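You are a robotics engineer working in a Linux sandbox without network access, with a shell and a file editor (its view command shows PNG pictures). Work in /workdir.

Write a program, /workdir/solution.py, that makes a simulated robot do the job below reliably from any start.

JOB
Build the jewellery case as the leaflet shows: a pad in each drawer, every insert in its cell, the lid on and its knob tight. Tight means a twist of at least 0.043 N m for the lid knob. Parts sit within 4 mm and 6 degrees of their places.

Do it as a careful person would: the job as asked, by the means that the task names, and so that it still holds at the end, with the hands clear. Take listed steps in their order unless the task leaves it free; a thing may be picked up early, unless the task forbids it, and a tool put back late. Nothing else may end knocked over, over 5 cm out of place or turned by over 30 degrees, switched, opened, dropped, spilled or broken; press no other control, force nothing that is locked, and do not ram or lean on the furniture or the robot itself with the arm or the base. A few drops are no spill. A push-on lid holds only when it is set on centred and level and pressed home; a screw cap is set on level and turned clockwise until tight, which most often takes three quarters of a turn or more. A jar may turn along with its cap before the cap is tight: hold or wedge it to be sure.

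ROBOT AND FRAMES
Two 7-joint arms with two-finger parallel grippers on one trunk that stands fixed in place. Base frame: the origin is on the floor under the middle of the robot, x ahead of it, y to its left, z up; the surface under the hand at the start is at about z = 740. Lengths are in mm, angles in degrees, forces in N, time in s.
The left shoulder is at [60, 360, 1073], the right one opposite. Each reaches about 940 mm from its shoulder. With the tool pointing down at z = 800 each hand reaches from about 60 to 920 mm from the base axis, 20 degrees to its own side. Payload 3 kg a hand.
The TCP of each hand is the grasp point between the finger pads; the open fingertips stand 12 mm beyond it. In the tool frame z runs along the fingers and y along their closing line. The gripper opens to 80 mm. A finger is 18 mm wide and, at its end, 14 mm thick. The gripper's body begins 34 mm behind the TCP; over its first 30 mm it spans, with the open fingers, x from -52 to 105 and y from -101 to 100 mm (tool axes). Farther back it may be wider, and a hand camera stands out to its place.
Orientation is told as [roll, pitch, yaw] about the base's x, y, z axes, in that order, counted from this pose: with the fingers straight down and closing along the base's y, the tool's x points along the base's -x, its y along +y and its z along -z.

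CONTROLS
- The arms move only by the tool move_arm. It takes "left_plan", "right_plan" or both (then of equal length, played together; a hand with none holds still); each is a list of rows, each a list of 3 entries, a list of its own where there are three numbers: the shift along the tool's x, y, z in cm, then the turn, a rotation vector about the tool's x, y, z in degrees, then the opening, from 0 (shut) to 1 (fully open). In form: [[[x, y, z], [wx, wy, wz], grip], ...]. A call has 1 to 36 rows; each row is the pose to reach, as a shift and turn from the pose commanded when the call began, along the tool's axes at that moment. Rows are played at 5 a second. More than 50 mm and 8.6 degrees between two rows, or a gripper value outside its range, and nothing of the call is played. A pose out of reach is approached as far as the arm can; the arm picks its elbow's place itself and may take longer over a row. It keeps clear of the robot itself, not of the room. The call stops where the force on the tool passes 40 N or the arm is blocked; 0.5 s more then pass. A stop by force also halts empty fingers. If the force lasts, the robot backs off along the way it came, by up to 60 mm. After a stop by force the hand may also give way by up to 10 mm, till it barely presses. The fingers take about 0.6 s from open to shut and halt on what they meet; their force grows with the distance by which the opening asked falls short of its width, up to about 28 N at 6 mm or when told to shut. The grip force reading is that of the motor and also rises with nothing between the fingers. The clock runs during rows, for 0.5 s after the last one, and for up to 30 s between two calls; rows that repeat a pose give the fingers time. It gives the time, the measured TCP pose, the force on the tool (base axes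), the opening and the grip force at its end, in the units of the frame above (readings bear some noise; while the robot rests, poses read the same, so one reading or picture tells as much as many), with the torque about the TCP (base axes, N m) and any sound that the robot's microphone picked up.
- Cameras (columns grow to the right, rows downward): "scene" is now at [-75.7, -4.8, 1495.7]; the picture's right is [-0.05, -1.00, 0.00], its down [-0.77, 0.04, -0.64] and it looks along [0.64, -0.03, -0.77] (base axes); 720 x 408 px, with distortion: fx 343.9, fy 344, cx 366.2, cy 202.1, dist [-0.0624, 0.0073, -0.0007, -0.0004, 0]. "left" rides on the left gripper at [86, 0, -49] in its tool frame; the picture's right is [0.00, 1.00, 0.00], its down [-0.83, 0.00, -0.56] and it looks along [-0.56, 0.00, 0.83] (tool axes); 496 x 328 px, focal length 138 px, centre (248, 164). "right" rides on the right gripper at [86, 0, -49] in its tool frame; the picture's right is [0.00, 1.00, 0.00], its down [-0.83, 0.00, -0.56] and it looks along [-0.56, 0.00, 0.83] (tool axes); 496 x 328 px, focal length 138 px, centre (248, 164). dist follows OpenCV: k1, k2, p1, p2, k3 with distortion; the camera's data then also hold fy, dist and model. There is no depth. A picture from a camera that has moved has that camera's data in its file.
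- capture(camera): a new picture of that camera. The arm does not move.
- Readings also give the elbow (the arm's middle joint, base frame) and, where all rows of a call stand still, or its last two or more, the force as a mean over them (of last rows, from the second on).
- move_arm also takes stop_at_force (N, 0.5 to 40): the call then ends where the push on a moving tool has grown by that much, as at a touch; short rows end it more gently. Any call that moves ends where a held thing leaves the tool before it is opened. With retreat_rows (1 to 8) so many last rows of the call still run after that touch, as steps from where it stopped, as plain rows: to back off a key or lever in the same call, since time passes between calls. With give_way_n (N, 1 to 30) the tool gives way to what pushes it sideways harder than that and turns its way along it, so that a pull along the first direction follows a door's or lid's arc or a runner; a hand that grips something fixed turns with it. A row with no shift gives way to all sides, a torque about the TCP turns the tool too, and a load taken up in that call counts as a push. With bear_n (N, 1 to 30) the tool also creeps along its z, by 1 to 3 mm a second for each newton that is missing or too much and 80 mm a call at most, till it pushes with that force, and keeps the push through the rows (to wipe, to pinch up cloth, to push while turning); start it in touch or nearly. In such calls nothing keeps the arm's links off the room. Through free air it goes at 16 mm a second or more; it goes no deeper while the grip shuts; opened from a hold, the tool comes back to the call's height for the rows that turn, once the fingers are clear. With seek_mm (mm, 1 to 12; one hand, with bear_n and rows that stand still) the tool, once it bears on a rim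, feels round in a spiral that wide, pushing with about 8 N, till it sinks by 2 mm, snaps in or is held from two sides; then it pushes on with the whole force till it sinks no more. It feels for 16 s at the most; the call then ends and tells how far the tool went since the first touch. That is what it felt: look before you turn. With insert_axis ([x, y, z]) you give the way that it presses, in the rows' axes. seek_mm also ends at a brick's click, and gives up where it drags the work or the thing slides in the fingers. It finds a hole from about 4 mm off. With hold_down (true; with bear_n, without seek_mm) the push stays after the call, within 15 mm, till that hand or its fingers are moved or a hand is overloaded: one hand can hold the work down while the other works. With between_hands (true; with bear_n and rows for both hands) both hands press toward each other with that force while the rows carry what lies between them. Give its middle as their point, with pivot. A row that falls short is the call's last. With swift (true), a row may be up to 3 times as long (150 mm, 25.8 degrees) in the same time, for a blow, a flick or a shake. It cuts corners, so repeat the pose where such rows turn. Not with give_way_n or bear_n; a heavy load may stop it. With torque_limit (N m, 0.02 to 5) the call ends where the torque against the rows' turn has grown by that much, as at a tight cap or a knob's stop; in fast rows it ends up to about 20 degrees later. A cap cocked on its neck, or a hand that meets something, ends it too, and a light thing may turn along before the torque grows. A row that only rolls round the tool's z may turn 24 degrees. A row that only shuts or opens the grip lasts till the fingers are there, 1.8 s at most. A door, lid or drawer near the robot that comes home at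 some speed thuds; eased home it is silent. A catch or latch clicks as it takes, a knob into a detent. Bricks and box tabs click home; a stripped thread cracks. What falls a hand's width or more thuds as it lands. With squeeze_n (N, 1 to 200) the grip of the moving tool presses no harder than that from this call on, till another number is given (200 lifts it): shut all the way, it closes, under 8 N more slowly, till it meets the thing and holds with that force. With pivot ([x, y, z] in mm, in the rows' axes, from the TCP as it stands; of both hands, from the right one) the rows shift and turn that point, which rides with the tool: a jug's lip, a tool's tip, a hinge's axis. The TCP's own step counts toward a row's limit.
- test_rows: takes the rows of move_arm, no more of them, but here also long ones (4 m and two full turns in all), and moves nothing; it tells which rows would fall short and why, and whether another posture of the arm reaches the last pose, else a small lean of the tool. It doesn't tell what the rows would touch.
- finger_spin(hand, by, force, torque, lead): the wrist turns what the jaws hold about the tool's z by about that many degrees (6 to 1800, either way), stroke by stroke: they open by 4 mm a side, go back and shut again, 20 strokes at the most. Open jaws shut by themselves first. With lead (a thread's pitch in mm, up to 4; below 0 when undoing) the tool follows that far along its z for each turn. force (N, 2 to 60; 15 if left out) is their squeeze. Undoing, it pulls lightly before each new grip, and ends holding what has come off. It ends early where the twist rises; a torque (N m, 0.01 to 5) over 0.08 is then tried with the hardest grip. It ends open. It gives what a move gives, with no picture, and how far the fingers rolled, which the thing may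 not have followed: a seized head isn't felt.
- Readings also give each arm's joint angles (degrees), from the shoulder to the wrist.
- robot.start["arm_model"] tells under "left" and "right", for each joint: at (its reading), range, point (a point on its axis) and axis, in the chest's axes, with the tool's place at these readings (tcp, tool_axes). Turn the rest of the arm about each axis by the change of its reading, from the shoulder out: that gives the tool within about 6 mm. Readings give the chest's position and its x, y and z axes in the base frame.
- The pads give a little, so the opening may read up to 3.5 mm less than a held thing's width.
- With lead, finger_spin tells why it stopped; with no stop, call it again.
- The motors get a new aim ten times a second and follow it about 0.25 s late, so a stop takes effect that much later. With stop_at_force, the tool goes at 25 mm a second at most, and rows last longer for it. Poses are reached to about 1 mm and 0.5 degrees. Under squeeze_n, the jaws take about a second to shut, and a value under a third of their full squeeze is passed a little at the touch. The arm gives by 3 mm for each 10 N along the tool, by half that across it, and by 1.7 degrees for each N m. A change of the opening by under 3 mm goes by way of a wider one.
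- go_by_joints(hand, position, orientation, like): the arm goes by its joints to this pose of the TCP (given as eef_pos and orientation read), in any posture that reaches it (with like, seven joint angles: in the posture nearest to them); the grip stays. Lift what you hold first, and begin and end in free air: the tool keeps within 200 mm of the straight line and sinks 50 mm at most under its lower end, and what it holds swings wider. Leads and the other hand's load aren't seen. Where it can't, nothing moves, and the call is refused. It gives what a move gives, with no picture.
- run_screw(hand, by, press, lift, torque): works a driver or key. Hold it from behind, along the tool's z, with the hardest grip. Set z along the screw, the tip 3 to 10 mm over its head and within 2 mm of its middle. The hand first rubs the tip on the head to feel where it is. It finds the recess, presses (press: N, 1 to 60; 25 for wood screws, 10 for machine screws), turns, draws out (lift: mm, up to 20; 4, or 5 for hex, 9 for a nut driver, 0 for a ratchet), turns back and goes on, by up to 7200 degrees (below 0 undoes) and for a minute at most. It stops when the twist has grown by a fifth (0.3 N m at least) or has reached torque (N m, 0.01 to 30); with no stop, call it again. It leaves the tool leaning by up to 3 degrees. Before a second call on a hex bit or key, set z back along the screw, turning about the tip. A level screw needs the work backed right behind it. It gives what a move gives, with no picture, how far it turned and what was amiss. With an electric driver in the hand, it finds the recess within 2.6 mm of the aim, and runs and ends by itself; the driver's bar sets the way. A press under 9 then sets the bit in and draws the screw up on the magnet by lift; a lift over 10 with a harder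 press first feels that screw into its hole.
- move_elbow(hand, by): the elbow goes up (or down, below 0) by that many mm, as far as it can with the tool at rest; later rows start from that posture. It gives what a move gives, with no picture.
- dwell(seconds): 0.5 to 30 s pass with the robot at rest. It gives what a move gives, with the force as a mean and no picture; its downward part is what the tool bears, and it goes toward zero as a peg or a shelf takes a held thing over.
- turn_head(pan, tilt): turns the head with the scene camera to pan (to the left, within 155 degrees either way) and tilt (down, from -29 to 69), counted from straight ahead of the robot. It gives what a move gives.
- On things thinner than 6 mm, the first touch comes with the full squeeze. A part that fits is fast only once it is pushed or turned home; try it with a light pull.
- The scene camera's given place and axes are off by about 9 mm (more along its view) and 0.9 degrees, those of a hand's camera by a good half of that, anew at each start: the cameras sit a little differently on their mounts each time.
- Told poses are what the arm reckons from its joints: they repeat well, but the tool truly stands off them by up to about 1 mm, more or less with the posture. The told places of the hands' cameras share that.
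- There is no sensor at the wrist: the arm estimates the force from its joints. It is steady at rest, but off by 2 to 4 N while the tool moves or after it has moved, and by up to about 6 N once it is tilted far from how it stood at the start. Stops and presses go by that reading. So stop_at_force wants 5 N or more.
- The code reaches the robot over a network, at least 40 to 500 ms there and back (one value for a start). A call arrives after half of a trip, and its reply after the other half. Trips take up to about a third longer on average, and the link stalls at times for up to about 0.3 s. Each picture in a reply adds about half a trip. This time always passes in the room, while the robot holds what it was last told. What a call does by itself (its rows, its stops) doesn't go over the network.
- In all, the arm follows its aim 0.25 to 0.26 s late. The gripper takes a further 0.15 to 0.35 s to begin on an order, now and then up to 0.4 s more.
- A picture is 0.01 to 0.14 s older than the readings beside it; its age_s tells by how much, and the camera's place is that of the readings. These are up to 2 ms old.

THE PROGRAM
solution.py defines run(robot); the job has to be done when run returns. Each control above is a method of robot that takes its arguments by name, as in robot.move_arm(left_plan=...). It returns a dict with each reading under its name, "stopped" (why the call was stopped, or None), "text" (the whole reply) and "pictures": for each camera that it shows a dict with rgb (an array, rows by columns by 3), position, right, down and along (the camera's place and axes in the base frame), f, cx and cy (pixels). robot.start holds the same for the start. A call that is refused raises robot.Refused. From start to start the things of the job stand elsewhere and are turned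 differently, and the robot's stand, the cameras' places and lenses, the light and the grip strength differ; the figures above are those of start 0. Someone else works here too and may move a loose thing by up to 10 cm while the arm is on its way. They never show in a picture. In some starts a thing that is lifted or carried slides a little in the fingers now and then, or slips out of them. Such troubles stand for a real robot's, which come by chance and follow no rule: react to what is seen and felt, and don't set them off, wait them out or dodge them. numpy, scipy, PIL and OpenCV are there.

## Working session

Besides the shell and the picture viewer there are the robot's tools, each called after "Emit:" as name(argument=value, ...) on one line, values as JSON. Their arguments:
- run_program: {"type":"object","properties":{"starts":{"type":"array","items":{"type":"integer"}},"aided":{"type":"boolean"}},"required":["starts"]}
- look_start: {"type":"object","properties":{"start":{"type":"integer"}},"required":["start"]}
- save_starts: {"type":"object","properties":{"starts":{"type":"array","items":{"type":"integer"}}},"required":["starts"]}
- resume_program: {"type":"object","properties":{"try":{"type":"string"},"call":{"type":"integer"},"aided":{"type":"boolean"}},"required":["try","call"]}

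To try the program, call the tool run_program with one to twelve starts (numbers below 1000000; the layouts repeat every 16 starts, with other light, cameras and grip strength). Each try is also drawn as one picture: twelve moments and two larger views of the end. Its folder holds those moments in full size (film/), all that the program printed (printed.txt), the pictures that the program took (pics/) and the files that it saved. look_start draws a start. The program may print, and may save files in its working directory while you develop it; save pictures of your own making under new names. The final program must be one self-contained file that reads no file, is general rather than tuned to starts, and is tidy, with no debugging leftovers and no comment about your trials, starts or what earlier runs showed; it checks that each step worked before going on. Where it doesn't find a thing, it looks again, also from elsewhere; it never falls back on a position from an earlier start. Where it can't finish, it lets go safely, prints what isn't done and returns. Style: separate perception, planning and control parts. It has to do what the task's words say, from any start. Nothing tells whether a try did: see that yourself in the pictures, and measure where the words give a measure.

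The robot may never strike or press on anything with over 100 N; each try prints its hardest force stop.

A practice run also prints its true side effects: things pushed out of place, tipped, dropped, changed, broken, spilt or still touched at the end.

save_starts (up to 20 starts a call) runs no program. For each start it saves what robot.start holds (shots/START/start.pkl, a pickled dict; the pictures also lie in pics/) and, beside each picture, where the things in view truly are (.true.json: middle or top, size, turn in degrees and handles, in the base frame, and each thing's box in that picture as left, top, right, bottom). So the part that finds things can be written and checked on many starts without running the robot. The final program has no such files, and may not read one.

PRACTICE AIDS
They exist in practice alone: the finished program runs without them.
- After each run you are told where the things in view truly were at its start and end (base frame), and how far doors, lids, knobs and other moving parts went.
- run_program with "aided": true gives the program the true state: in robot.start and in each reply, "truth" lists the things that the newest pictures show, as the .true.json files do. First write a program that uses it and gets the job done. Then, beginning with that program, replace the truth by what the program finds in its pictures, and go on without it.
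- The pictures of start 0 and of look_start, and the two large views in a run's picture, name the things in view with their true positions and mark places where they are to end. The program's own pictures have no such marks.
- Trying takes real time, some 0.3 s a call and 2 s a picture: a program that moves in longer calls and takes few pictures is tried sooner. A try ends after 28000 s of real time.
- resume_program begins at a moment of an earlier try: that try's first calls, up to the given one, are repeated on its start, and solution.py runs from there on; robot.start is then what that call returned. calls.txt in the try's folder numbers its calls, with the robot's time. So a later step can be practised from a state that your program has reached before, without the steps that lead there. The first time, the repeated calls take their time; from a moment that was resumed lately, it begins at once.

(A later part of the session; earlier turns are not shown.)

View /workdir/tmp/a.png

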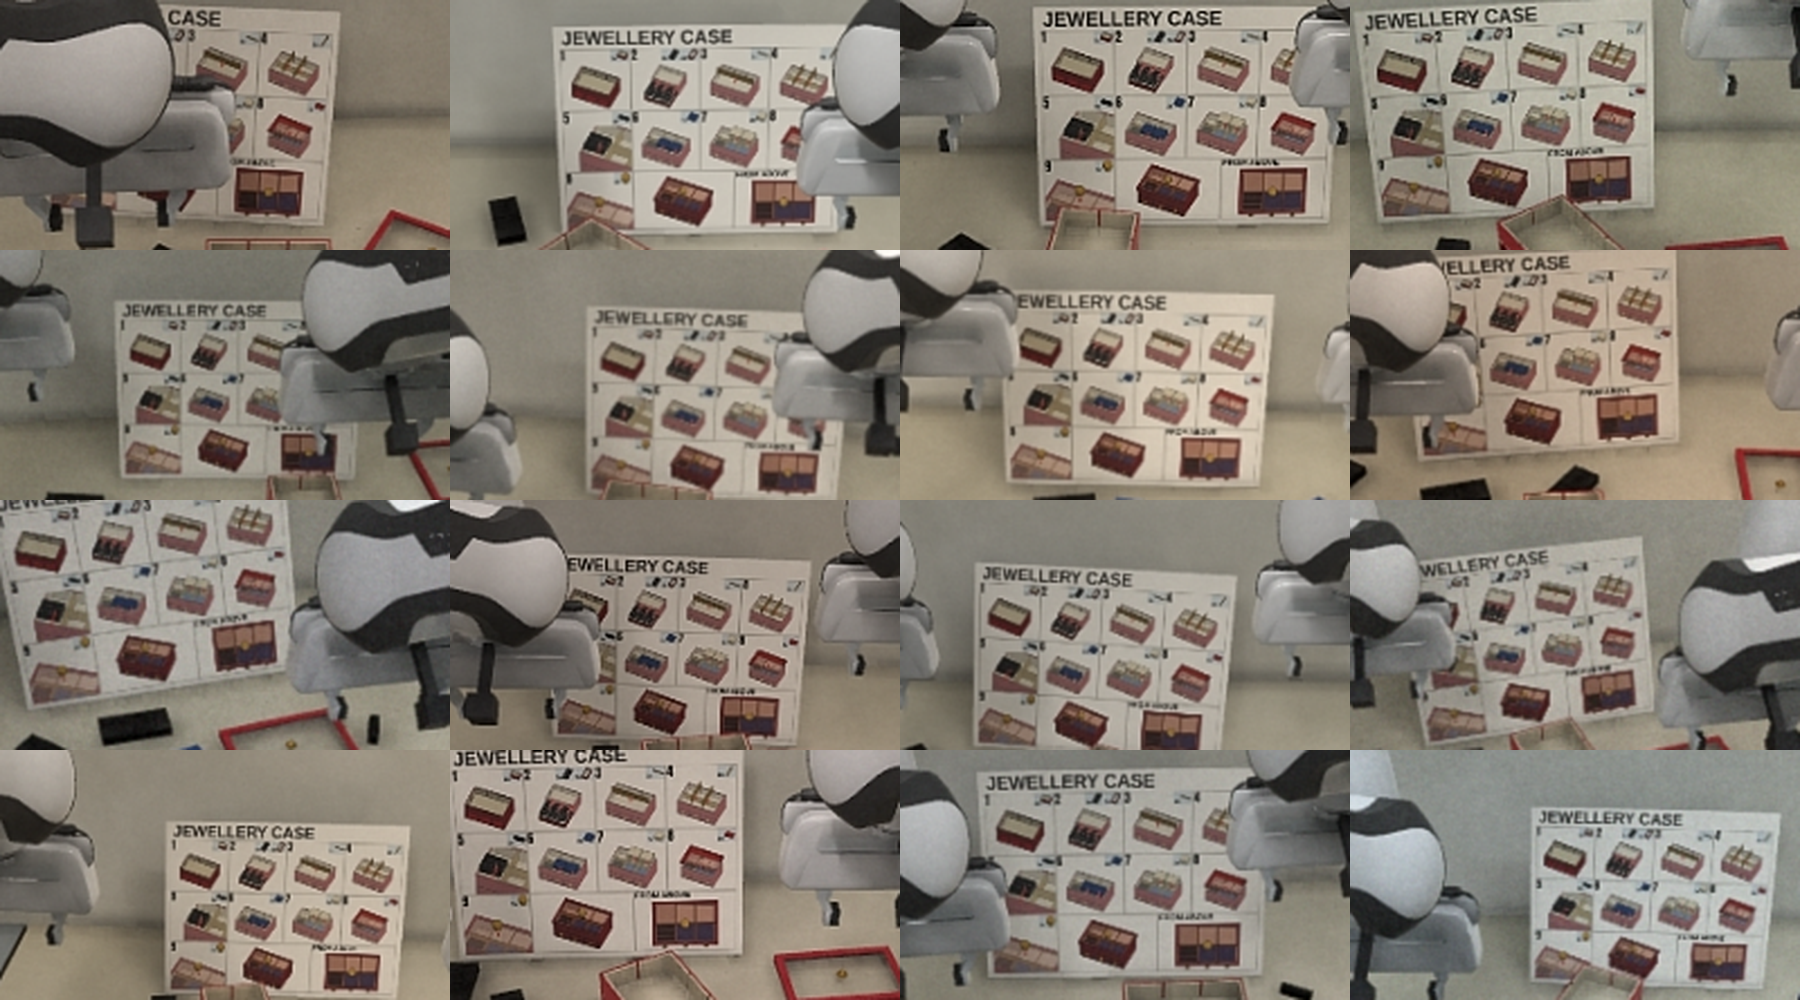

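```bash
cd /workdir; mkdir -p src; cat > src/10_geometry.py <<'E'
"""Builds the jewellery case of the leaflet with two arms and their hand cameras.

The file has five parts: geometry, the models of the parts, perception (finding and measuring
things in pictures), planning (grasps, free places, reach) and control (moves and the job's steps).
Lengths are in mm. A pose is a 4 x 4 matrix; a part's origin is the middle of its underside.
"""
import itertools

import cv2
import numpy as np
from scipy import ndimage
from scipy.spatial import ConvexHull
from scipy.spatial.transform import Rotation

# ======================================================================================== geometry

TOOL_DOWN = np.diag([-1.0, 1.0, -1.0, 1.0])
UP = np.array([0.0, 0.0, 1.0])


def make_pose(position=(0, 0, 0), rotation=np.eye(3)):
    pose = np.eye(4)
    pose[:3, :3], pose[:3, 3] = rotation, position
    return pose


def shift(x=0.0, y=0.0, z=0.0):
    return make_pose((x, y, z))


def turn(x=0.0, y=0.0, z=0.0):
    """The pose of a rotation vector in degrees."""
    return make_pose(rotation=Rotation.from_rotvec(np.radians([x, y, z])).as_matrix())


def standing(x, y, z, yaw):
    return shift(x, y, z) @ turn(z=yaw)


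def inverse(pose):
    return make_pose(-pose[:3, :3].T @ pose[:3, 3], pose[:3, :3].T)


def apply(pose, points):
    return np.asarray(points, float) @ pose[:3, :3].T + pose[:3, 3]


def to_vector(pose):
    """Shift (mm) and rotation vector (degrees) of a pose, as six numbers."""
    return np.r_[pose[:3, 3], np.degrees(Rotation.from_matrix(pose[:3, :3]).as_rotvec())]


def from_vector(vector):
    return shift(*vector[:3]) @ turn(*vector[3:])


def yaw_of(pose):
    return float(np.degrees(np.arctan2(pose[1, 0], pose[0, 0])))


def tilt_of(pose):
    return float(np.degrees(np.arccos(np.clip(pose[2, 2], -1, 1))))


def wrap(angle, period=360.0):
    return (angle + period / 2) % period - period / 2


def gap(a, b):
    """Distance (mm) and angle (degrees) between two poses."""
    step = to_vector(inverse(a) @ b)
    return float(np.linalg.norm(step[:3])), float(np.linalg.norm(step[3:]))


def between(a, b, share):
    return a @ from_vector(to_vector(inverse(a) @ b) * share)


def raised(pose, height):
    return shift(z=height) @ pose


class Solid:
    """A convex body of one colour."""

    def __init__(self, vertices, colour):
        self.vertices, self.colour = np.asarray(vertices, float), colour
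        self.planes = np.unique(ConvexHull(self.vertices).equations.round(6), axis=0)

    def depths(self, origin, rays):
        """How far along each ray the body begins; infinite where the ray misses it."""
        rate = rays @ self.planes[:, :3].T
        rate[np.abs(rate) < 1e-12] = 1e-12
        reach = -(self.planes[:, :3] @ origin + self.planes[:, 3]) / rate
        enter = np.where(rate < 0, reach, -np.inf).max(axis=1)
        leave = np.where(rate > 0, reach, np.inf).min(axis=1)
        return np.where((enter <= leave) & (enter > 0), enter, np.inf)


def span(extent):
    return (-extent / 2, extent / 2) if np.isscalar(extent) else extent


def box(x, y, z, colour):
    """A box; each extent is a pair of bounds or a width about zero."""
    return Solid(list(itertools.product(span(x), span(y), span(z))), colour)


def turned_body(profile, colour, sides=24):
    """A body of revolution about z from (radius, z) pairs."""
    angles = np.linspace(0, 2 * np.pi, sides, endpoint=False)
    return Solid([(r * np.cos(a), r * np.sin(a), z) for r, z in profile for a in angles], colour)


def frame(outer, inner, z, colour):
    """Four walls between an outer and an inner rectangle."""
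    (ox, oy), (ix, iy) = outer, inner
    return ([box(ox, sorted((s * iy / 2, s * oy / 2)), z, colour) for s in (-1, 1)]
            + [box(sorted((s * ix / 2, s * ox / 2)), iy, z, colour) for s in (-1, 1)])

E
cat > src/30_vision.py <<'E'

# ====================================================================================== perception


def soft(value, low, high):
    return np.clip((value - low) / (high - low), 0, 1)


def sample(image, points):
    """Bilinear samples of an image at an (n, m, 2) array of pixel positions."""
    points = points.astype(np.float32)
    return cv2.remap(image, points[..., 0], points[..., 1], cv2.INTER_LINEAR,
                     borderMode=cv2.BORDER_REPLICATE)


class View:
    """A picture with its camera, balanced so that the table is neutral and of brightness one."""

    def __init__(self, picture, table_colour=None):
        rgb = np.asarray(picture["rgb"])[..., :3]
        self.f = float(picture["f"])
        self.centre = np.array([picture["cx"], picture["cy"]], float) - 0.5
        if picture.get("dist") is not None:
            lens = np.array([[self.f, 0, self.centre[0]], [0, picture.get("fy", self.f), self.centre[1]], [0, 0, 1]])
            plain = np.array([[self.f, 0, self.centre[0]], [0, self.f, self.centre[1]], [0, 0, 1]])
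            rgb = cv2.undistort(rgb, lens, np.asarray(picture["dist"], float), None, plain)
        axes = np.array([picture["right"], picture["down"], picture["along"]], float).T
        self.told = make_pose(picture["position"], Rotation.from_matrix(axes).as_matrix())
        self.pose = self.told
        self.height, self.width = rgb.shape[:2]
        self.hand = []
        self.table_colour = self._table_colour(rgb.astype(np.float32), table_colour)
        self.image = (rgb / self.table_colour).astype(np.float32)
        smooth = cv2.GaussianBlur(self.image, (0, 0), 0.6)
        self.gradients = [cv2.Scharr(smooth, cv2.CV_32F, *d, scale=1 / 32) for d in ((1, 0), (0, 1))]
        red, green, blue = np.moveaxis(smooth, 2, 0)
        self.brightness = smooth.mean(axis=2)
        redness = (red - green) / (red + green + 0.08)
        warmth = (green - blue) / (green + blue + 0.08)
        self.colours = {
            "red": soft(redness, 0.10, 0.24) * soft(-warmth, -0.08, -0.02),
            "wood": soft((red - blue) / (red + blue + 0.08), 0.10, 0.20) * soft(warmth, 0.02, 0.07),
            "blue": soft((blue - red) / (blue + red + 0.08), 0.18, 0.32),
            "dark": soft(-smooth.max(axis=2), -0.45, -0.28) * soft(-np.abs(redness), -0.25, -0.13)
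            * soft((red - blue) / (blue + red + 0.08), -0.3, -0.15),
        }

    def _table_colour(self, rgb, guess):
        """The most common light colour of the pixels that look at the table."""
        rows, columns = np.mgrid[0:int(self.height * 0.7):3, 0:self.width:3]
        pixels = rgb[rows, columns].reshape(-1, 3) + 1.0
        if guess is None:
            x, y, _ = self.on_plane(np.c_[columns.ravel(), rows.ravel()], TABLE_Z).T
            guess = np.median(pixels[(x > 450) & (x < 800) & (np.abs(y) < 350)], axis=0)
        ratio = np.log(pixels / guess)
        alike = (np.ptp(ratio, axis=1) < 0.1) & (np.abs(ratio[:, 1]) < 0.6)
        return np.median(pixels[alike], axis=0) if alike.sum() > 200 else guess

    def project(self, points):
        local = apply(inverse(self.pose), points)
        return local[..., :2] / np.maximum(local[..., 2:], 1.0) * self.f + self.centre

    def depth(self, points):
        return apply(inverse(self.pose), points)[..., 2]

    def rays(self, pixels):
        flat = (np.asarray(pixels, float) - self.centre) / self.f
        return np.concatenate([flat, np.ones_like(flat[..., :1])], axis=-1) @ self.pose[:3, :3].T

    def on_plane(self, pixels, z):
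        rays = self.rays(pixels)
        return self.pose[:3, 3] + rays * (z - self.pose[2, 3]) / np.minimum(rays[..., 2:], -1e-3)

    def holds(self, pixels, margin=0.0):
        return ((pixels >= margin) & (pixels <= np.array([self.width, self.height]) - 1 - margin)).all(axis=-1)

    def first_hits(self, pixels, things):
        """Depth and colour of the nearest modelled solid at each pixel."""
        rays = self.rays(pixels)
        nearest, colour = np.full(len(pixels), np.inf), np.full(len(pixels), "table", dtype="U6")
        for thing in things:
            to_thing = inverse(thing.pose)
            origin, local_rays = apply(to_thing, self.pose[:3, 3]), rays @ to_thing[:3, :3].T
            for solid in thing.shape.solids:
                corners = apply(thing.pose, solid.vertices)
                depth, outline = self.depth(corners), self.project(corners)
                if depth.max() < 5:
                    continue
                near = np.arange(len(pixels))
                if depth.min() > 5:
                    near = near[((pixels >= outline.min(axis=0)) & (pixels <= outline.max(axis=0))).all(axis=1)]
                if len(near):
                    found = solid.depths(origin, local_rays[near])
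                    closer = found < nearest[near]
                    nearest[near[closer]], colour[near[closer]] = found[closer], solid.colour
        return nearest, colour


class Edges:
    """Points on the visible outlines of a thing's model, and where the picture shows them."""

    def __init__(self, view, thing, others=(), spacing=3.0):
        self.view, self.thing = view, thing
        found = [self._outline(index, solid, spacing) for index, solid in enumerate(thing.shape.solids)]
        found = [part for part in found if part is not None] or [np.zeros((0, 9))]
        table = np.concatenate(found)
        pixels = view.project(apply(thing.pose, table[:, :3]))
        inside = view.holds(pixels, 4)
        table, pixels = table[inside], pixels[inside]
        scene = [thing] + [other for other in list(others) + view.hand if other is not thing]
        steps = np.array([-0.05, 0.05, -1.8, 1.8])[:, None, None]
        depths, colours = view.first_hits((pixels + steps * table[:, 3:5]).reshape(-1, 2), scene)
        depths, colours = depths.reshape(4, -1), colours.reshape(4, -1)
        own_depth = view.depth(apply(thing.pose, table[:, :3]))
        own_colour = np.array([solid.colour for solid in thing.shape.solids])[table[:, 5].astype(int)]
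        keep = ((depths[0] > own_depth - 1.0) & (colours[0] == own_colour) & (colours[1] != own_colour)
                & (depths[1] > own_depth - 1.0) & (colours != "hand").all(axis=0)
                & (colours[2] == colours[0]) & (colours[3] == colours[1]))
        self.points, self.normals, self.source = table[keep, :3], table[keep, 3:5], table[keep, 5:]
        self.inner, self.outer = colours[0][keep], colours[1][keep]
        self.seen, self.weights = pixels[keep], np.zeros(keep.sum())

    def _outline(self, index, solid, spacing):
        """Rows of: point in the thing's frame, outward normal in the picture, solid, two vertices, share."""
        view = self.view
        corners = apply(self.thing.pose, solid.vertices)
        depth = view.depth(corners)
        if depth.min() < 5 or solid.colour == "hand":
            return None
        flat = view.project(corners)
        first = cv2.convexHull(flat.astype(np.float32), returnPoints=False).ravel()
        second = np.roll(first, -1)
        along = flat[second] - flat[first]
        length = np.linalg.norm(along, axis=1) + 1e-9
        ends = np.cumsum(length)
        marks = np.arange(spacing / 2, min(ends[-1], 4000), spacing)
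        side = np.searchsorted(ends, marks)
        along = along / length[:, None]
        to_end = ends[side] - marks
        sharp = (along * np.roll(along, -1, axis=0)).sum(axis=1) < 0.8
        clear = ~((sharp[side] & (to_end < 1.2)) | (np.roll(sharp, 1)[side] & (length[side] - to_end < 1.2)))
        side, share = side[clear], 1 - to_end[clear] / length[side[clear]]
        a, b = first[side], second[side]
        share = share * depth[a] / (share * depth[a] + (1 - share) * depth[b])
        points = solid.vertices[a] + share[:, None] * (solid.vertices[b] - solid.vertices[a])
        return np.c_[points, along[side, 1], -along[side, 0], np.full(len(a), index), a, b, share]

    def search(self, reach):
        """Looks across each outline point for the nearest edge that has the right colours."""
        view, normals = self.view, self.normals
        if not len(normals):
            return self
        pixels = view.project(apply(self.thing.pose, self.points))
        offsets = np.arange(-np.ceil(reach) - 2, np.ceil(reach) + 2.1, 0.5)
        line = pixels[:, None] + offsets[None, :, None] * normals[:, None]
        sideways = np.c_[-normals[:, 1], normals[:, 0]][:, None]
        slope = sum(sample(view.gradients[k], line + t * sideways) * normals[:, k, None, None]
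                    for k in (0, 1) for t in (-0.8, 0.8)) / 2
        strength = np.linalg.norm(slope, axis=2)
        agreement = np.zeros_like(strength)
        for name, colour in view.colours.items():
            profile = sample(colour, line)
            drop = np.roll(profile, 3, axis=1) - np.roll(profile, -4, axis=1)
            rise = np.roll(profile, -3, axis=1) - np.roll(profile, 4, axis=1)
            agreement = np.maximum(agreement, np.where((self.inner == name)[:, None], drop, 0))
            agreement = np.maximum(agreement, np.where((self.outer == name)[:, None], rise, 0))
        plain = ~np.isin(self.inner, list(view.colours)) & ~np.isin(self.outer, list(view.colours))
        agreement[plain] = np.where(self.inner[plain, None] == "pillow", 0.6 + 0.4 * (slope[plain].sum(axis=2) < 0), 0.3)
        peak = (strength >= np.roll(strength, 1, axis=1)) & (strength > np.roll(strength, -1, axis=1))
        usable = peak & (np.abs(offsets) <= reach) & view.holds(line, 1.5)
        quality = usable * soft(agreement, 0.15, 0.6) * soft(strength, 0.015, 0.12)
        best = (quality * np.exp(-0.5 * (offsets / reach) ** 2)).argmax(axis=1).clip(2, len(offsets) - 3)
        rows = np.arange(len(best))
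        near = np.stack([strength[rows, best + k] for k in range(-2, 3)], axis=1)
        curve = near @ np.array([2, -1, -2, -1, 2]) / 7
        fine = np.clip(-(near @ np.arange(-2, 3) / 10) / np.minimum(curve, -1e-6), -1, 1) * 0.5
        self.seen = pixels + (offsets[best] + fine)[:, None] * normals
        self.weights = quality[rows, best]
        return self

    def residuals(self):
        """Distances in pixels from the model's outline to the edges found."""
        return ((self.seen - self.view.project(apply(self.thing.pose, self.points))) * self.normals).sum(axis=1)

    def jacobians(self):
        """How the outline moves with the thing and with the camera, each in its own frame."""
        to_camera = inverse(self.view.pose) @ self.thing.pose
        local = apply(to_camera, self.points)
        rate = np.c_[self.normals, -(self.normals * local[:, :2]).sum(axis=1) / local[:, 2]]
        rate *= self.view.f / local[:, 2:]
        own = rate @ to_camera[:3, :3]
        return (np.c_[own, np.radians(np.cross(self.points, own))],
                -np.c_[rate, np.radians(np.cross(local, rate))])

    def support(self, tolerance=0.9):
        """The share of the outline points that have an edge close by."""
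        return float(((np.abs(self.residuals()) < tolerance) & (self.weights > 0.1)).mean()) if len(self.points) else 0.0


def robust_weights(edges, scale):
    return edges.weights / (1 + (edges.residuals() / scale) ** 2) ** 2


def fit_pose(thing, views, freedom, others=(), reaches=(6, 4, 2.5, 1.5)):
    """Moves a thing's pose till its outline lies on the edges in the views.

    freedom gives the spread allowed in each of its six coordinates. Returns the share of the
    outline that the pictures confirm."""
    start, prior = thing.pose.copy(), 1 / np.maximum(freedom, 1e-3) ** 2
    for reach in reaches:
        sets = [Edges(view, thing, others).search(reach) for view in views]
        for scale in (reach, reach / 2, reach / 3):
            normal, pull = np.diag(prior), -prior * to_vector(inverse(start) @ thing.pose)
            for edges in sets:
                rate, weights = edges.jacobians()[0], robust_weights(edges, scale)
                normal = normal + (rate.T * weights) @ rate
                pull = pull + (rate.T * weights) @ edges.residuals()
            thing.pose = thing.pose @ from_vector(np.linalg.solve(normal, pull))
    count = sum(len(edges.points) for edges in sets)
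    return sum(edges.support() * len(edges.points) for edges in sets) / count if count >= 8 else 0.0

E
cat > dev/m0.py <<'E'
# parametric models for measuring
TABLE_Z=740.0
class Shape:
    def __init__(s,name,solids): s.name=name; s.solids=solids
class Thing:
    def __init__(s,shape,pose): s.shape=shape; s.pose=pose
CAMERA_MOUNT=make_pose((86,0,-49),np.array([[0,1,0],[-0.8268,0,-0.5625],[-0.5625,0,0.8268]]).T)
CAMERA_MOUNT[:3,:3]=Rotation.from_matrix(CAMERA_MOUNT[:3,:3]).as_matrix()
def hand_shape(op):
    s=[]
    for k in(-1,1):
        o=op/2
        s.append(Solid([(x*a,k*(o+y),z) for x in(-1,1) for a,y,z in[(11,-2,15),(11,16,15),(13,-2,-10),(13,20,-10),(14,-2,-40),(14,30,-40)]],'hand'))
    s.append(box((-52,24),(-105,105),(-100,-31),'hand'))
    return Shape('hand',s)
def m_case(d):
    L,W,H,t,lt,lh,sw,sx,fl=[d[k] for k in 'L W H t lt lh sw sx fl'.split()]
    s=frame((L,W),(L-2*t,W-2*t),(0,H),'red')+[box(L-2*t,W-2*t,(0,fl),'cream')]
    ix,iy=L/2-t,W/2-t
    for k in(-1,1):
        for a,b in[(-ix,-sx-sw/2),(-sx+sw/2,sx-sw/2),(sx+sw/2,ix)]: s.append(box((a,b),sorted((k*iy,k*(iy-lt))),(fl,H-lh),'cream'))
        for a,b in[(-iy+lt,-sw/2),(sw/2,iy-lt)]: s.append(box(sorted((k*ix,k*(ix-lt))),(a,b),(fl,H-lh),'cream'))
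    return Shape('case',s)
def m_drawer(d):
    W,L,H,t,gh=[d[k] for k in 'W L H t gh'.split()]
    s=frame((W,L),(W-2*t,L-2*t),(0,H),'red')+[box(W-2*t,L-2*t,(0,2),'grey')]+frame((W-2*t,L-2*t),(W-2*t-.4,L-2*t-.4),(2,gh),'grey')
    k=turned_body([(d['kr'],d['k0']),(d['kr'],d['k1'])],'wood'); k=Solid(apply(shift(0,-L/2,d['kz'])@turn(x=90),k.vertices),'wood')
    n=turned_body([(d['nr'],0),(d['nr'],d['k0'])],'wood'); n=Solid(apply(shift(0,-L/2,d['kz'])@turn(x=90),n.vertices),'wood')
    return Shape('drawer',s+[k,n])
def m_block(col):
    return lambda d:Shape('b',[box(d['X'],d['Y'],(0,d['H']),col)])
def m_lid(d):
    s=frame((d['L'],d['W']),(d['L']-2*d['b'],d['W']-2*d['b']),(d['H']-d['t'],d['H']),'red')+frame((d['L'],d['W']),(d['L']-5,d['W']-5),(0,d['H']-d['t']),'red')
    s+=[turned_body([(d['cr'],d['cz']-.6),(d['cr'],d['cz'])],'wood'),turned_body([(d['sr'],d['cz']),(d['sr'],d['sz']-2),(0.7,d['sz'])],'wood')]
    return Shape('lid',s)
def m_knob(d):
    return Shape('knob',[turned_body([(d['nr'],0),(d['nr'],d['nz'])],'wood'),turned_body([(d['r']-1,d['nz']),(d['r'],d['nz']+1),(d['r'],d['H']-1),(d['r']-1,d['H'])],'wood')])
def m_roll(d):
    pr=[(k*d['Y']/2,0) for k in(-1,1)]+[(np.cos(a)*d['Y']/2,d['H']-d['r']+np.sin(a)*d['r']) for a in np.linspace(0,np.pi,11)]
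    return Shape('roll',[Solid([(x*d['X']/2,y,z) for x in(-1,1) for y,z in pr],'dark')])
def m_pillow(d):
    r=d['r'];V=[]
    for sx,sy,sz in itertools.product((-1,1),repeat=3):
        for e in np.linspace(0,np.pi/2,4):
            for a in np.linspace(0,np.pi/2,4):
                V.append((sx*(d['X']/2-r+r*np.cos(e)*np.cos(a)),sy*(d['Y']/2-r+r*np.cos(e)*np.sin(a)),d['H']/2+sz*(d['H']/2-r+r*np.sin(e))))
    return Shape('pillow',[Solid(V,'pillow')])
E
cat > dev/vis.py <<'E'
import pickle
np.set_printoptions(precision=2,suppress=True,linewidth=200)
def overlay(view,things,others=(),sc=3,crop=True,reach=2):
    im=np.clip(view.image*140,0,255).astype(np.uint8)[:,:,::-1]
    im=cv2.resize(im,None,fx=sc,fy=sc,interpolation=cv2.INTER_CUBIC); allp=[]
    for t in things:
        e=Edges(view,t,[o for o in list(things)+list(others) if o is not t]).search(reach)
        p=view.project(apply(t.pose,e.points)); r=e.residuals(); allp.append(p)
        for q,rr,w in zip(p,r,e.weights):
            col=(0,255,0) if abs(rr)<0.5 and w>.1 else (0,255,255) if abs(rr)<0.9 and w>.1 else (255,0,255)
            cv2.circle(im,tuple(int(v) for v in np.round(((q+.5)*sc-.5)*16)),16,col,-1,cv2.LINE_AA,4)
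    allp=np.concatenate(allp) if allp else np.zeros((0,2))
    if crop and len(allp):
        a=np.maximum(allp.min(0)-12,0).astype(int)*sc; b=(allp.max(0)+12).astype(int)*sc
        im=im[a[1]:b[1],a[0]:b[0]]
    return im
def sheet(ims,out,cols=3,w=600,h=420):
    M=np.zeros((h*((len(ims)+cols-1)//cols),w*cols,3),np.uint8)
    for k,i in enumerate(ims):
        s=min(w/i.shape[1],h/i.shape[0]); i=cv2.resize(i,(int(i.shape[1]*s),int(i.shape[0]*s)),interpolation=cv2.INTER_AREA if s<1 else cv2.INTER_CUBIC)
        M[k//cols*h:k//cols*h+i.shape[0],k%cols*w:k%cols*w+i.shape[1]]=i
    cv2.imwrite(out,M)
E
cat > dev/meas.py <<'E'
import sys,time
for f in('src/10_geometry.py','dev/m0.py','src/30_vision.py','dev/vis.py'): exec(open(f).read())
from scipy.optimize import least_squares
RUN='runs/004_start1/'
tc=View(pickle.load(open('shots/1/start.pkl','rb'))['pictures']['left']).table_colour
def load(n,run=RUN):
    d=pickle.load(open(run+n+'.pkl','rb')); v=View(d['pic'],tc); l=d['last']; h=d['cam']
    v.tool=make_pose(l[h+'_eef_pos'],Rotation.from_euler('xyz',l[h+'_orientation'],degrees=True).as_matrix())@TOOL_DOWN
    v.op=l[h+'_opening']; v.name=n; v.q=l[h+'_joint angles']; v.noise=np.zeros(6)
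    return v
def setmount(v,m,src='cam'):
    base=v.told if src=='cam' else make_pose((v.tool@CAMERA_MOUNT)[:3,3],v.told[:3,:3])
    v.pose=base@from_vector(m)@from_vector(v.noise)
    v.hand=[Thing(hand_shape(v.op),v.told@inverse(CAMERA_MOUNT))]
def bundle(objs,mount,src='cam',reaches=(8,5,3,2,1.5,1.5),fit_mount=True,vs=0.0,extra=False,mp=None):
    """objs: dict(build,dims,free,pose(x,y,z,yaw),views)"""
    views=list({id(v):v for o in objs for v in o['views']}.values())
    G=dict(z=objs[0].get('z',740.),f=0.,cx=0.,cy=0.,bias=0.)
    for reach in reaches:
        for v in views: setmount(v,mount,src)
        sets=[]
        for o in objs:
            o['thing']=Thing(o['build'](o['dims']),standing(o['pose'][0],o['pose'][1],G['z'],o['pose'][2]))
            for v in o['views']: sets.append((o,Edges(v,o['thing']).search(reach)))
        def pack():
            x=list(mount)+[G['z'],G['f'],G['bias']]
            for o in objs: x+=list(o['pose'])+[o['dims'][k] for k in o['free']]
            if vs:
                for v in views: x+=list(v.noise)
            return np.array(x,float)
        def unpack(x):
            mount[:]=x[:6];G['z'],G['f'],G['bias']=x[6:9];i=9
            for o in objs:
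                o['pose']=list(x[i:i+3]);i+=3
                for k in o['free']: o['dims'][k]=x[i];i+=1
                key=tuple(o['dims'].values())
                if o.get('key')!=key: o['thing'].shape=o['build'](o['dims']);o['key']=key
                o['thing'].pose=standing(o['pose'][0],o['pose'][1],G['z'],o['pose'][2])
                o['V']=np.concatenate([s.vertices for s in o['thing'].shape.solids]); o['off']=np.cumsum([0]+[len(s.vertices) for s in o['thing'].shape.solids])
            for v in views:
                if vs: v.noise=x[i:i+6];i+=6
                base=v.told if src=='cam' else make_pose((v.tool@CAMERA_MOUNT)[:3,3],v.told[:3,:3])
                v.pose=base@from_vector(mount)@from_vector(v.noise); v.f=138.2+G['f']
        x0=pack(); sig=np.full(len(x0),30.); sig[:6]=[5,5,5,.5,.5,.5] if fit_mount else 1e-3; sig[6]=mp or 3; sig[7]=1 if extra else 1e-4; sig[8]=1 if extra else 1e-4
        ref=x0.copy(); ref[6]=740;ref[7:9]=0
        if fit_mount: ref[:6]=0
        if vs: n=6*len(views); ref[-n:]=0; sig[-n:]=np.tile([vs]*3+[vs*.1]*3,len(views))
        def res(x):
            unpack(x); r=[]
            for o,e in sets:
                s=e.source; k=o['off'][s[:,0].astype(int)]
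                A=o['V'][k+s[:,1].astype(int)];B=o['V'][k+s[:,2].astype(int)]
                e.points=A+s[:,3:]*(B-A)
                sg=np.isin(e.inner,['red','dark','blue','wood'])*1.-np.isin(e.outer,['red','dark','blue','wood'])
                r.append(e.residuals()-G['bias']*sg)
            return np.concatenate(r)
        W=np.concatenate([e.weights for o,e in sets]); x=x0.copy()
        r=res(x); J=np.stack([(res(x+1e-3*np.eye(len(x))[i])-r)/1e-3 for i in range(len(x))],1)
        dx=np.zeros(len(x))
        for sc in(reach,reach/2,reach/3,reach/3):
            w=W/(1+((r+J@dx)/sc)**2)**2
            N=(J.T*w)@J+np.diag(1/sig**2)
            dx=np.linalg.solve(N,-(J.T*w)@r-(x-ref)/sig**2)
        r=res(x+dx)
    ok=(W>.1)&(np.abs(r)<1)
    print('mount',mount,{k:round(float(v),2) for k,v in G.items()},'rms',r[ok].std().round(3),'inl',ok.mean().round(2))
    for o in objs: print('  ',np.array(o['pose']),{k:round(float(o['dims'][k]),2) for k in o['free']})
    for v in views: setmount(v,mount,src)
    return sets
def O(build,dims,free,pose,names): return dict(build=build,dims=dict(dims),free=free.split(),pose=list(pose),views=[VV(n) for n in names])
_c={}
def VV(n):
    if n not in _c: _c[n]=load(n)
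    return _c[n]
CASE=dict(L=168,W=110,H=68.8,t=3,lt=3,lh=1.5,sw=3.2,sx=26.4,fl=38)
DRAWER=dict(W=50,L=106,H=29,t=2,gh=15,kr=6,k0=7,k1=11,kz=14.5,nr=2.5)
E
cat > tmp/t1.py <<'E'
exec(open('dev/meas.py').read())
for src in('cam','tool'):
    objs=[O(m_case,CASE,'',(712,83,-131),[f'case{i}' for i in range(1,12)]),
      O(m_drawer,DRAWER,'',(582,273.6,-33),[f'drawer{i}' for i in range(6)]),
      O(m_block('dark'),dict(X=45,Y=101,H=16),'',(550,7,146),['pad0','pad1','pad2','case1','case2','case6'])]
    m=np.zeros(6); t=time.time()
    bundle(objs,m,src,reaches=(12,8,5,3))
    objs[0]['free']='L W H t lh sw sx'.split(); objs[1]['free']='W L H t gh kr k0 k1 kz nr'.split(); objs[2]['free']='X Y H'.split()
    bundle(objs,m,src,reaches=(3,2,1.5,1.5)); print(time.time()-t)
    bundle(objs,m,src,reaches=(1.5,1.5),extra=True)
    bundle(objs,m,src,reaches=(1.5,1.5),extra=True,vs=0.5)
    print(np.array([v.noise for o in objs for v in o['views']]).std(0))
    for v in _c.values(): v.noise=np.zeros(6)
    if src=='cam': sheet([overlay(o['views'][i],[o['thing']]) for o,i in[(objs[0],1),(objs[0],3),(objs[0],6),(objs[1],0),(objs[1],2),(objs[2],0)]],'tmp/a.png')
E
python3 tmp/t1.py
```

```text
mount [-0.82  2.46  4.17 -0.02 -0.17  0.1 ] {'z': 741.43, 'f': 0.0, 'cx': 0.0, 'cy': 0.0, 'bias': -0.0} rms 0.382 inl 0.91
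   [ 712.22   83.9  -130.61] {}
   [582.39 274.81 -32.76] {}
   [550.54   8.08 146.5 ] {}
mount [-0.85  2.29  4.51 -0.07 -0.17  0.18] {'z': 741.65, 'f': 0.0, 'cx': 0.0, 'cy': 0.0, 'bias': -0.0} rms 0.252 inl 0.95
   [ 712.21   83.91 -130.67] {'L': 167.57, 'W': 109.83, 'H': 68.23, 't': 3.02, 'lh': 0.75, 'sw': 3.91, 'sx': 26.58}
   [582.44 274.78 -32.8 ] {'W': 50.24, 'L': 105.81, 'H': 28.11, 't': 1.64, 'gh': 15.8, 'kr': 5.43, 'k0': 6.86, 'k1': 10.77, 'kz': 14.57, 'nr': 3.07}
   [550.53   8.21 146.44] {'X': 44.73, 'Y': 100.2, 'H': 15.37}
2.0559165477752686
mount [-0.79  2.2   4.42 -0.1  -0.19  0.19] {'z': 741.45, 'f': 0.26, 'cx': 0.0, 'cy': 0.0, 'bias': -0.15} rms 0.251 inl 0.95
   [ 712.22   83.9  -130.69] {'L': 167.68, 'W': 109.94, 'H': 68.44, 't': 3.15, 'lh': 1.0, 'sw': 4.38, 'sx': 26.54}
   [582.43 274.78 -32.82] {'W': 50.39, 'L': 105.96, 'H': 28.31, 't': 1.82, 'gh': 15.79, 'kr': 5.58, 'k0': 6.65, 'k1': 10.75, 'kz': 14.67, 'nr': 3.15}
   [550.58   8.18 146.41] {'X': 45.02, 'Y': 100.43, 'H': 15.48}
mount [-0.93  2.46  4.71 -0.03 -0.14  0.21] {'z': 741.63, 'f': -0.28, 'cx': 0.0, 'cy': 0.0, 'bias': -0.1} rms 0.194 inl 0.95
   [ 712.29   83.91 -130.68] {'L': 167.84, 'W': 109.95, 'H': 68.29, 't': 3.13, 'lh': 0.9, 'sw': 4.22, 'sx': 26.53}
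   [582.42 274.77 -32.85] {'W': 50.31, 'L': 105.68, 'H': 28.45, 't': 1.79, 'gh': 16.05, 'kr': 5.53, 'k0': 6.75, 'k1': 10.71, 'kz': 14.82, 'nr': 3.1}
   [550.56   8.21 146.41] {'X': 44.96, 'Y': 100.21, 'H': 15.48}
[0.11 0.13 0.17 0.01 0.   0.01]
mount [-0.76  2.39  4.39 -0.02 -0.19  0.14] {'z': 740.3, 'f': -0.0, 'cx': 0.0, 'cy': 0.0, 'bias': -0.0} rms 0.379 inl 0.92
   [ 711.9    82.83 -130.67] {}
   [582.   273.8  -32.82] {}
   [550.06   6.93 146.45] {}
mount [-0.79  2.24  4.72 -0.08 -0.19  0.23] {'z': 740.39, 'f': -0.0, 'cx': 0.0, 'cy': 0.0, 'bias': -0.0} rms 0.231 inl 0.95
   [ 711.87   82.87 -130.74] {'L': 167.53, 'W': 109.62, 'H': 68.49, 't': 3.02, 'lh': 0.76, 'sw': 3.88, 'sx': 26.49}
   [582.04 273.8  -32.87] {'W': 50.28, 'L': 105.67, 'H': 28.19, 't': 1.66, 'gh': 15.88, 'kr': 5.45, 'k0': 6.93, 'k1': 10.65, 'kz': 14.67, 'nr': 3.08}
   [550.19   7.2  146.38] {'X': 44.75, 'Y': 100.03, 'H': 15.57}
2.073988437652588
mount [-0.8   2.21  4.7  -0.09 -0.19  0.23] {'z': 740.25, 'f': -0.03, 'cx': 0.0, 'cy': 0.0, 'bias': -0.14} rms 0.232 inl 0.95
   [ 711.87   82.86 -130.74] {'L': 167.72, 'W': 109.79, 'H': 68.72, 't': 3.14, 'lh': 0.95, 'sw': 4.25, 'sx': 26.52}
   [582.04 273.8  -32.88] {'W': 50.47, 'L': 105.9, 'H': 28.39, 't': 1.84, 'gh': 15.92, 'kr': 5.54, 'k0': 6.78, 'k1': 10.67, 'kz': 14.83, 'nr': 3.16}
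   [550.19   7.19 146.38] {'X': 44.95, 'Y': 100.2, 'H': 15.8}
mount [-0.89  2.45  4.64 -0.03 -0.14  0.22] {'z': 740.65, 'f': -0.28, 'cx': 0.0, 'cy': 0.0, 'bias': -0.1} rms 0.193 inl 0.95
   [ 711.97   82.86 -130.69] {'L': 167.94, 'W': 110.01, 'H': 68.32, 't': 3.13, 'lh': 0.9, 'sw': 4.19, 'sx': 26.54}
   [582.02 273.79 -32.86] {'W': 50.33, 'L': 105.71, 'H': 28.38, 't': 1.8, 'gh': 16.0, 'kr': 5.54, 'k0': 6.88, 'k1': 10.71, 'kz': 14.82, 'nr': 3.11}
   [550.15   7.16 146.4 ] {'X': 44.97, 'Y': 100.24, 'H': 15.53}
[0.08 0.13 0.2  0.01 0.   0.01]
```

```bash
cd /workdir; cat > tmp/t2.py <<'E'
exec(open('dev/meas.py').read())
m=np.array([-0.8,2.25,4.7,-0.08,-0.19,0.23])
CASE.update(L=167.8,W=109.8,H=68.6,lh=.9,sw=4,sx=26.5)
def m_rack(d):
    s=[]
    for i,(y,L) in enumerate([(d['p'],d['LL']),(0,d['LS']),(-d['p'],d['LS'])]): s.append(box((d[f'o{i}']-L/2,d[f'o{i}']+L/2),(y-d['t']/2,y+d['t']/2),(d['z0'],d['z1']),'wood'))
    s.append(box(d['RX'],d['RY'],(0,d['RH']),'wood'))
    return Shape('rack',s)
objs=[O(m_case,CASE,'',(711.9,82.9,-130.7),[f'case{i}' for i in range(1,12)]),
 O(m_lid,dict(L=174,W=116,H=12,b=12,t=3,cr=6,cz=12,sr=2,sz=22),'',(690,-200,-53),['lid0','lid1','lid2','case1','case0','knob0','knob1','roll0','roll1','roll2','pad2','stud1']),
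 O(m_knob,dict(nr=7,nz=14,r=12,H=26),'',(626,-57,0),['knob0','knob1','roll0','roll1','pad0','pad1','pad2','case7','case9']),
 O(m_roll,dict(X=49,Y=15,H=17,r=7),'',(597,-94,-124),['roll1','roll2','knob0','knob1']),
 O(m_roll,dict(X=49,Y=15,H=17,r=7),'',(485,-230,-90),['stud0','stud1','roll0']),
 O(m_block('blue'),dict(X=49,Y=46,H=16),'',(551,-246,-98),['stud0','stud1','lid0','lid2','roll0']),
 O(m_pillow,dict(X=49,Y=46,H=26,r=6),'',(482,144,-81),['pillow0','pillow1','pillow2','drawer3','drawer2','case9']),
 O(m_rack,dict(p=32,LL=161,LS=103,t=2.4,z0=5,z1=33,RX=80,RY=88,RH=16,o0=0,o1=0,o2=0),'',(543,475,4),[f'rack{i}' for i in range(6)]),
]
for v in _c.values(): setmount(v,m,'tool')
v=VV('case1')
print(v.on_plane(np.array([[119/1.3*1.027,212/1.3*1.027],[211/1.3*1.027,154/1.3*1.027]]),755))
bundle(objs,m,'tool',reaches=(20,14,8,5),fit_mount=False,mp=.2)
for o,f in zip(objs,['','L W H b cr cz sr sz','nr nz r H','X Y H r','X Y H r','X Y H','X Y H r','p LL LS t z0 z1 RX RY RH o0 o1 o2']): o['free']=f.split()
bundle(objs,m,'tool',reaches=(6,5,4,3,2,1.5,1.5),fit_mount=False,mp=.2)
sheet([overlay(o['views'][i],[o['thing']]) for o,i in[(objs[1],0),(objs[1],5),(objs[1],11),(objs[2],0),(objs[3],1),(objs[6],1),(objs[7],1),(objs[7],4),(objs[7],5)]],'tmp/a.png')
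# rectified front of the case
def rect(v,T,xs,ys,f):
    X,Y=np.meshgrid(xs,ys); P=apply(T,f(X,Y)); return np.clip(sample(v.image,v.project(P))*200,0,255).astype(np.uint8)[:,:,::-1].copy()
T=objs[0]['thing'].pose; xs=np.arange(-90,90,.1); zs=np.arange(45,-3,-.1)
ims=[]
for n in('case10','case11'):
    im=rect(VV(n),T,xs,zs,lambda X,Z:np.stack([X,X*0-54.9,Z],-1)); ims.append(np.clip(im*1.6,0,255).astype(np.uint8))
    g=im[:,:,2].astype(float)
    print(n,'z prof',[(round(z,1),int(a)) for z,a in zip(zs[::5],g[::5,800:1000].mean(1)) if z<6 or 27<z<40])
    print('x prof',[(round(x,1),int(a)) for x,a in zip(xs[::5],g[200:300,::5].mean(0)) if 23<abs(x)<31 or 77<abs(x)<86])
cv2.imwrite('tmp/b.png',np.vstack(ims))
E
python3 tmp/t2.py | sed 's/np.float64//g; s/(\([-0-9.]*\))/\1/g'
```

```text
[[ 708.77 -189.52  755.  ]
 [ 640.01  -46.95  755.  ]]
mount [-0.8   2.25  4.7  -0.08 -0.19  0.23] {'z': 740.18, 'f': -0.0, 'cx': 0.0, 'cy': 0.0, 'bias': -0.0} rms 0.362 inl 0.74
   [ 711.92   82.82 -130.74] {}
   [ 699.52 -193.53  -54.55] {}
   [635.49 -51.71   6.45] {}
   [ 596.81  -94.37 -124.09] {}
   [ 484.66 -230.18  -90.22] {}
   [ 551.25 -246.26  -97.9 ] {}
   [481.7  143.61 -82.05] {}
   [542.97 475.35   4.39] {}
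mount [-0.8   2.25  4.7  -0.07 -0.19  0.23] {'z': 740.15, 'f': -0.0, 'cx': 0.0, 'cy': 0.0, 'bias': -0.0} rms 0.303 inl 0.92
   [ 711.91   82.82 -130.73] {}
   [ 699.96 -193.59  -54.46] {'L': 173.97, 'W': 117.02, 'H': 12.65, 'b': 10.32, 'cr': 7.63, 'cz': 13.04, 'sr': 2.62, 'sz': 21.06}
   [635.63 -51.9    1.62] {'nr': 6.87, 'nz': 10.9, 'r': 11.6, 'H': 22.85}
   [ 596.78  -93.91 -124.2 ] {'X': 48.15, 'Y': 14.36, 'H': 16.62, 'r': 4.88}
   [ 485.17 -229.7   -89.91] {'X': 47.89, 'Y': 14.7, 'H': 16.81, 'r': 2.81}
   [ 551.21 -245.92  -97.78] {'X': 47.86, 'Y': 45.66, 'H': 15.79}
   [481.52 144.05 -81.09] {'X': 48.55, 'Y': 46.31, 'H': 25.8, 'r': 7.34}
   [542.83 475.36   4.36] {'p': 31.83, 'LL': 159.93, 'LS': 102.33, 't': 3.13, 'z0': 5.8, 'z1': 31.86, 'RX': 84.37, 'RY': 94.73, 'RH': 15.07, 'o0': -0.14, 'o1': -0.11, 'o2': -0.1}
case10 z prof [(40.0, 107), (39.5, 135), (39.0, 192), (38.5, 210), (38.0, 151), (37.5, 97), (37.0, 98), (36.5, 99), (36.0, 103), (35.5, 107), (35.0, 94), (34.5, 65), (34.0, 42), (33.5, 39), (33.0, 37), (32.5, 36), (32.0, 36), (31.5, 36), (31.0, 37), (30.5, 38), (30.0, 38), (29.5, 39), (29.0, 40), (28.5, 40), (28.0, 41), (27.5, 41), (6.0, 69), (5.5, 71), (5.0, 76), (4.5, 80), (4.0, 83), (3.5, 81), (3.0, 79), (2.5, 77), (2.0, 73), (1.5, 70), (1.0, 78), (0.5, 103), (-0.0, 128), (-0.5, 140), (-1.0, 136), (-1.5, 133), (-2.0, 131), (-2.5, 131)]
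x prof [(-85.5, 131), (-85.0, 133), (-84.5, 135), (-84.0, 133), (-83.5, 122), (-83.0, 106), (-82.5, 98), (-82.0, 99), (-81.5, 98), (-81.0, 87), (-80.5, 68), (-80.0, 54), (-79.5, 47), (-79.0, 45), (-78.5, 43), (-78.0, 41), (-77.5, 40), (-77.0, 39), (-30.5, 50), (-30.0, 51), (-29.5, 61), (-29.0, 80), (-28.5, 95), (-28.0, 96), (-27.5, 93), (-27.0, 92), (-26.5, 86), (-26.0, 77), (-25.5, 69), (-25.0, 64), (-24.5, 62), (-24.0, 61), (-23.5, 61), (-23.0, 57), (23.5, 68), (24.0, 69), (24.5, 70), (25.0, 71), (25.5, 72), (26.0, 79), (26.5, 91), (27.0, 98), (27.5, 99), (28.0, 101), (28.5, 100), (29.0, 86), (29.5, 66), (30.0, 50), (30.5, 45), (31.0, 45), (77.5, 58), (78.0, 58), (78.5, 59), (79.0, 60), (79.5, 61), (80.0, 62), (80.5, 68), (81.0, 82), (81.5, 98), (82.0, 105), (82.5, 103), (83.0, 107), (83.5, 134), (84.0, 179), (84.5, 214), (85.0, 223), (85.5, 217), (86.0, 211)]
case11 z prof [(40.0, 99), (39.5, 115), (39.0, 138), (38.5, 147), (38.0, 127), (37.5, 100), (37.0, 88), (36.5, 88), (36.0, 89), (35.5, 86), (35.0, 74), (34.5, 55), (34.0, 40), (33.5, 33), (33.0, 31), (32.5, 31), (32.0, 30), (31.5, 31), (31.0, 31), (30.5, 31), (30.0, 32), (29.5, 33), (29.0, 34), (28.5, 35), (28.0, 36), (27.5, 37), (6.0, 69), (5.5, 69), (5.0, 71), (4.5, 73), (4.0, 76), (3.5, 78), (3.0, 77), (2.5, 72), (2.0, 67), (1.5, 65), (1.0, 70), (0.5, 79), (-0.0, 92), (-0.5, 102), (-1.0, 106), (-1.5, 106), (-2.0, 103), (-2.5, 100)]
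x prof [(-85.5, 137), (-85.0, 135), (-84.5, 130), (-84.0, 122), (-83.5, 111), (-83.0, 100), (-82.5, 90), (-82.0, 81), (-81.5, 72), (-81.0, 62), (-80.5, 52), (-80.0, 44), (-79.5, 38), (-79.0, 36), (-78.5, 35), (-78.0, 34), (-77.5, 33), (-77.0, 32), (-30.5, 47), (-30.0, 52), (-29.5, 62), (-29.0, 72), (-28.5, 78), (-28.0, 80), (-27.5, 80), (-27.0, 78), (-26.5, 69), (-26.0, 55), (-25.5, 42), (-25.0, 36), (-24.5, 33), (-24.0, 33), (-23.5, 32), (-23.0, 32), (23.5, 51), (24.0, 51), (24.5, 51), (25.0, 53), (25.5, 60), (26.0, 75), (26.5, 88), (27.0, 90), (27.5, 89), (28.0, 90), (28.5, 86), (29.0, 77), (29.5, 68), (30.0, 62), (30.5, 56), (31.0, 50), (77.5, 63), (78.0, 63), (78.5, 63), (79.0, 64), (79.5, 65), (80.0, 65), (80.5, 68), (81.0, 87), (81.5, 109), (82.0, 114), (82.5, 107), (83.0, 101), (83.5, 119), (84.0, 165), (84.5, 188), (85.0, 180), (85.5, 174), (86.0, 173)]
```

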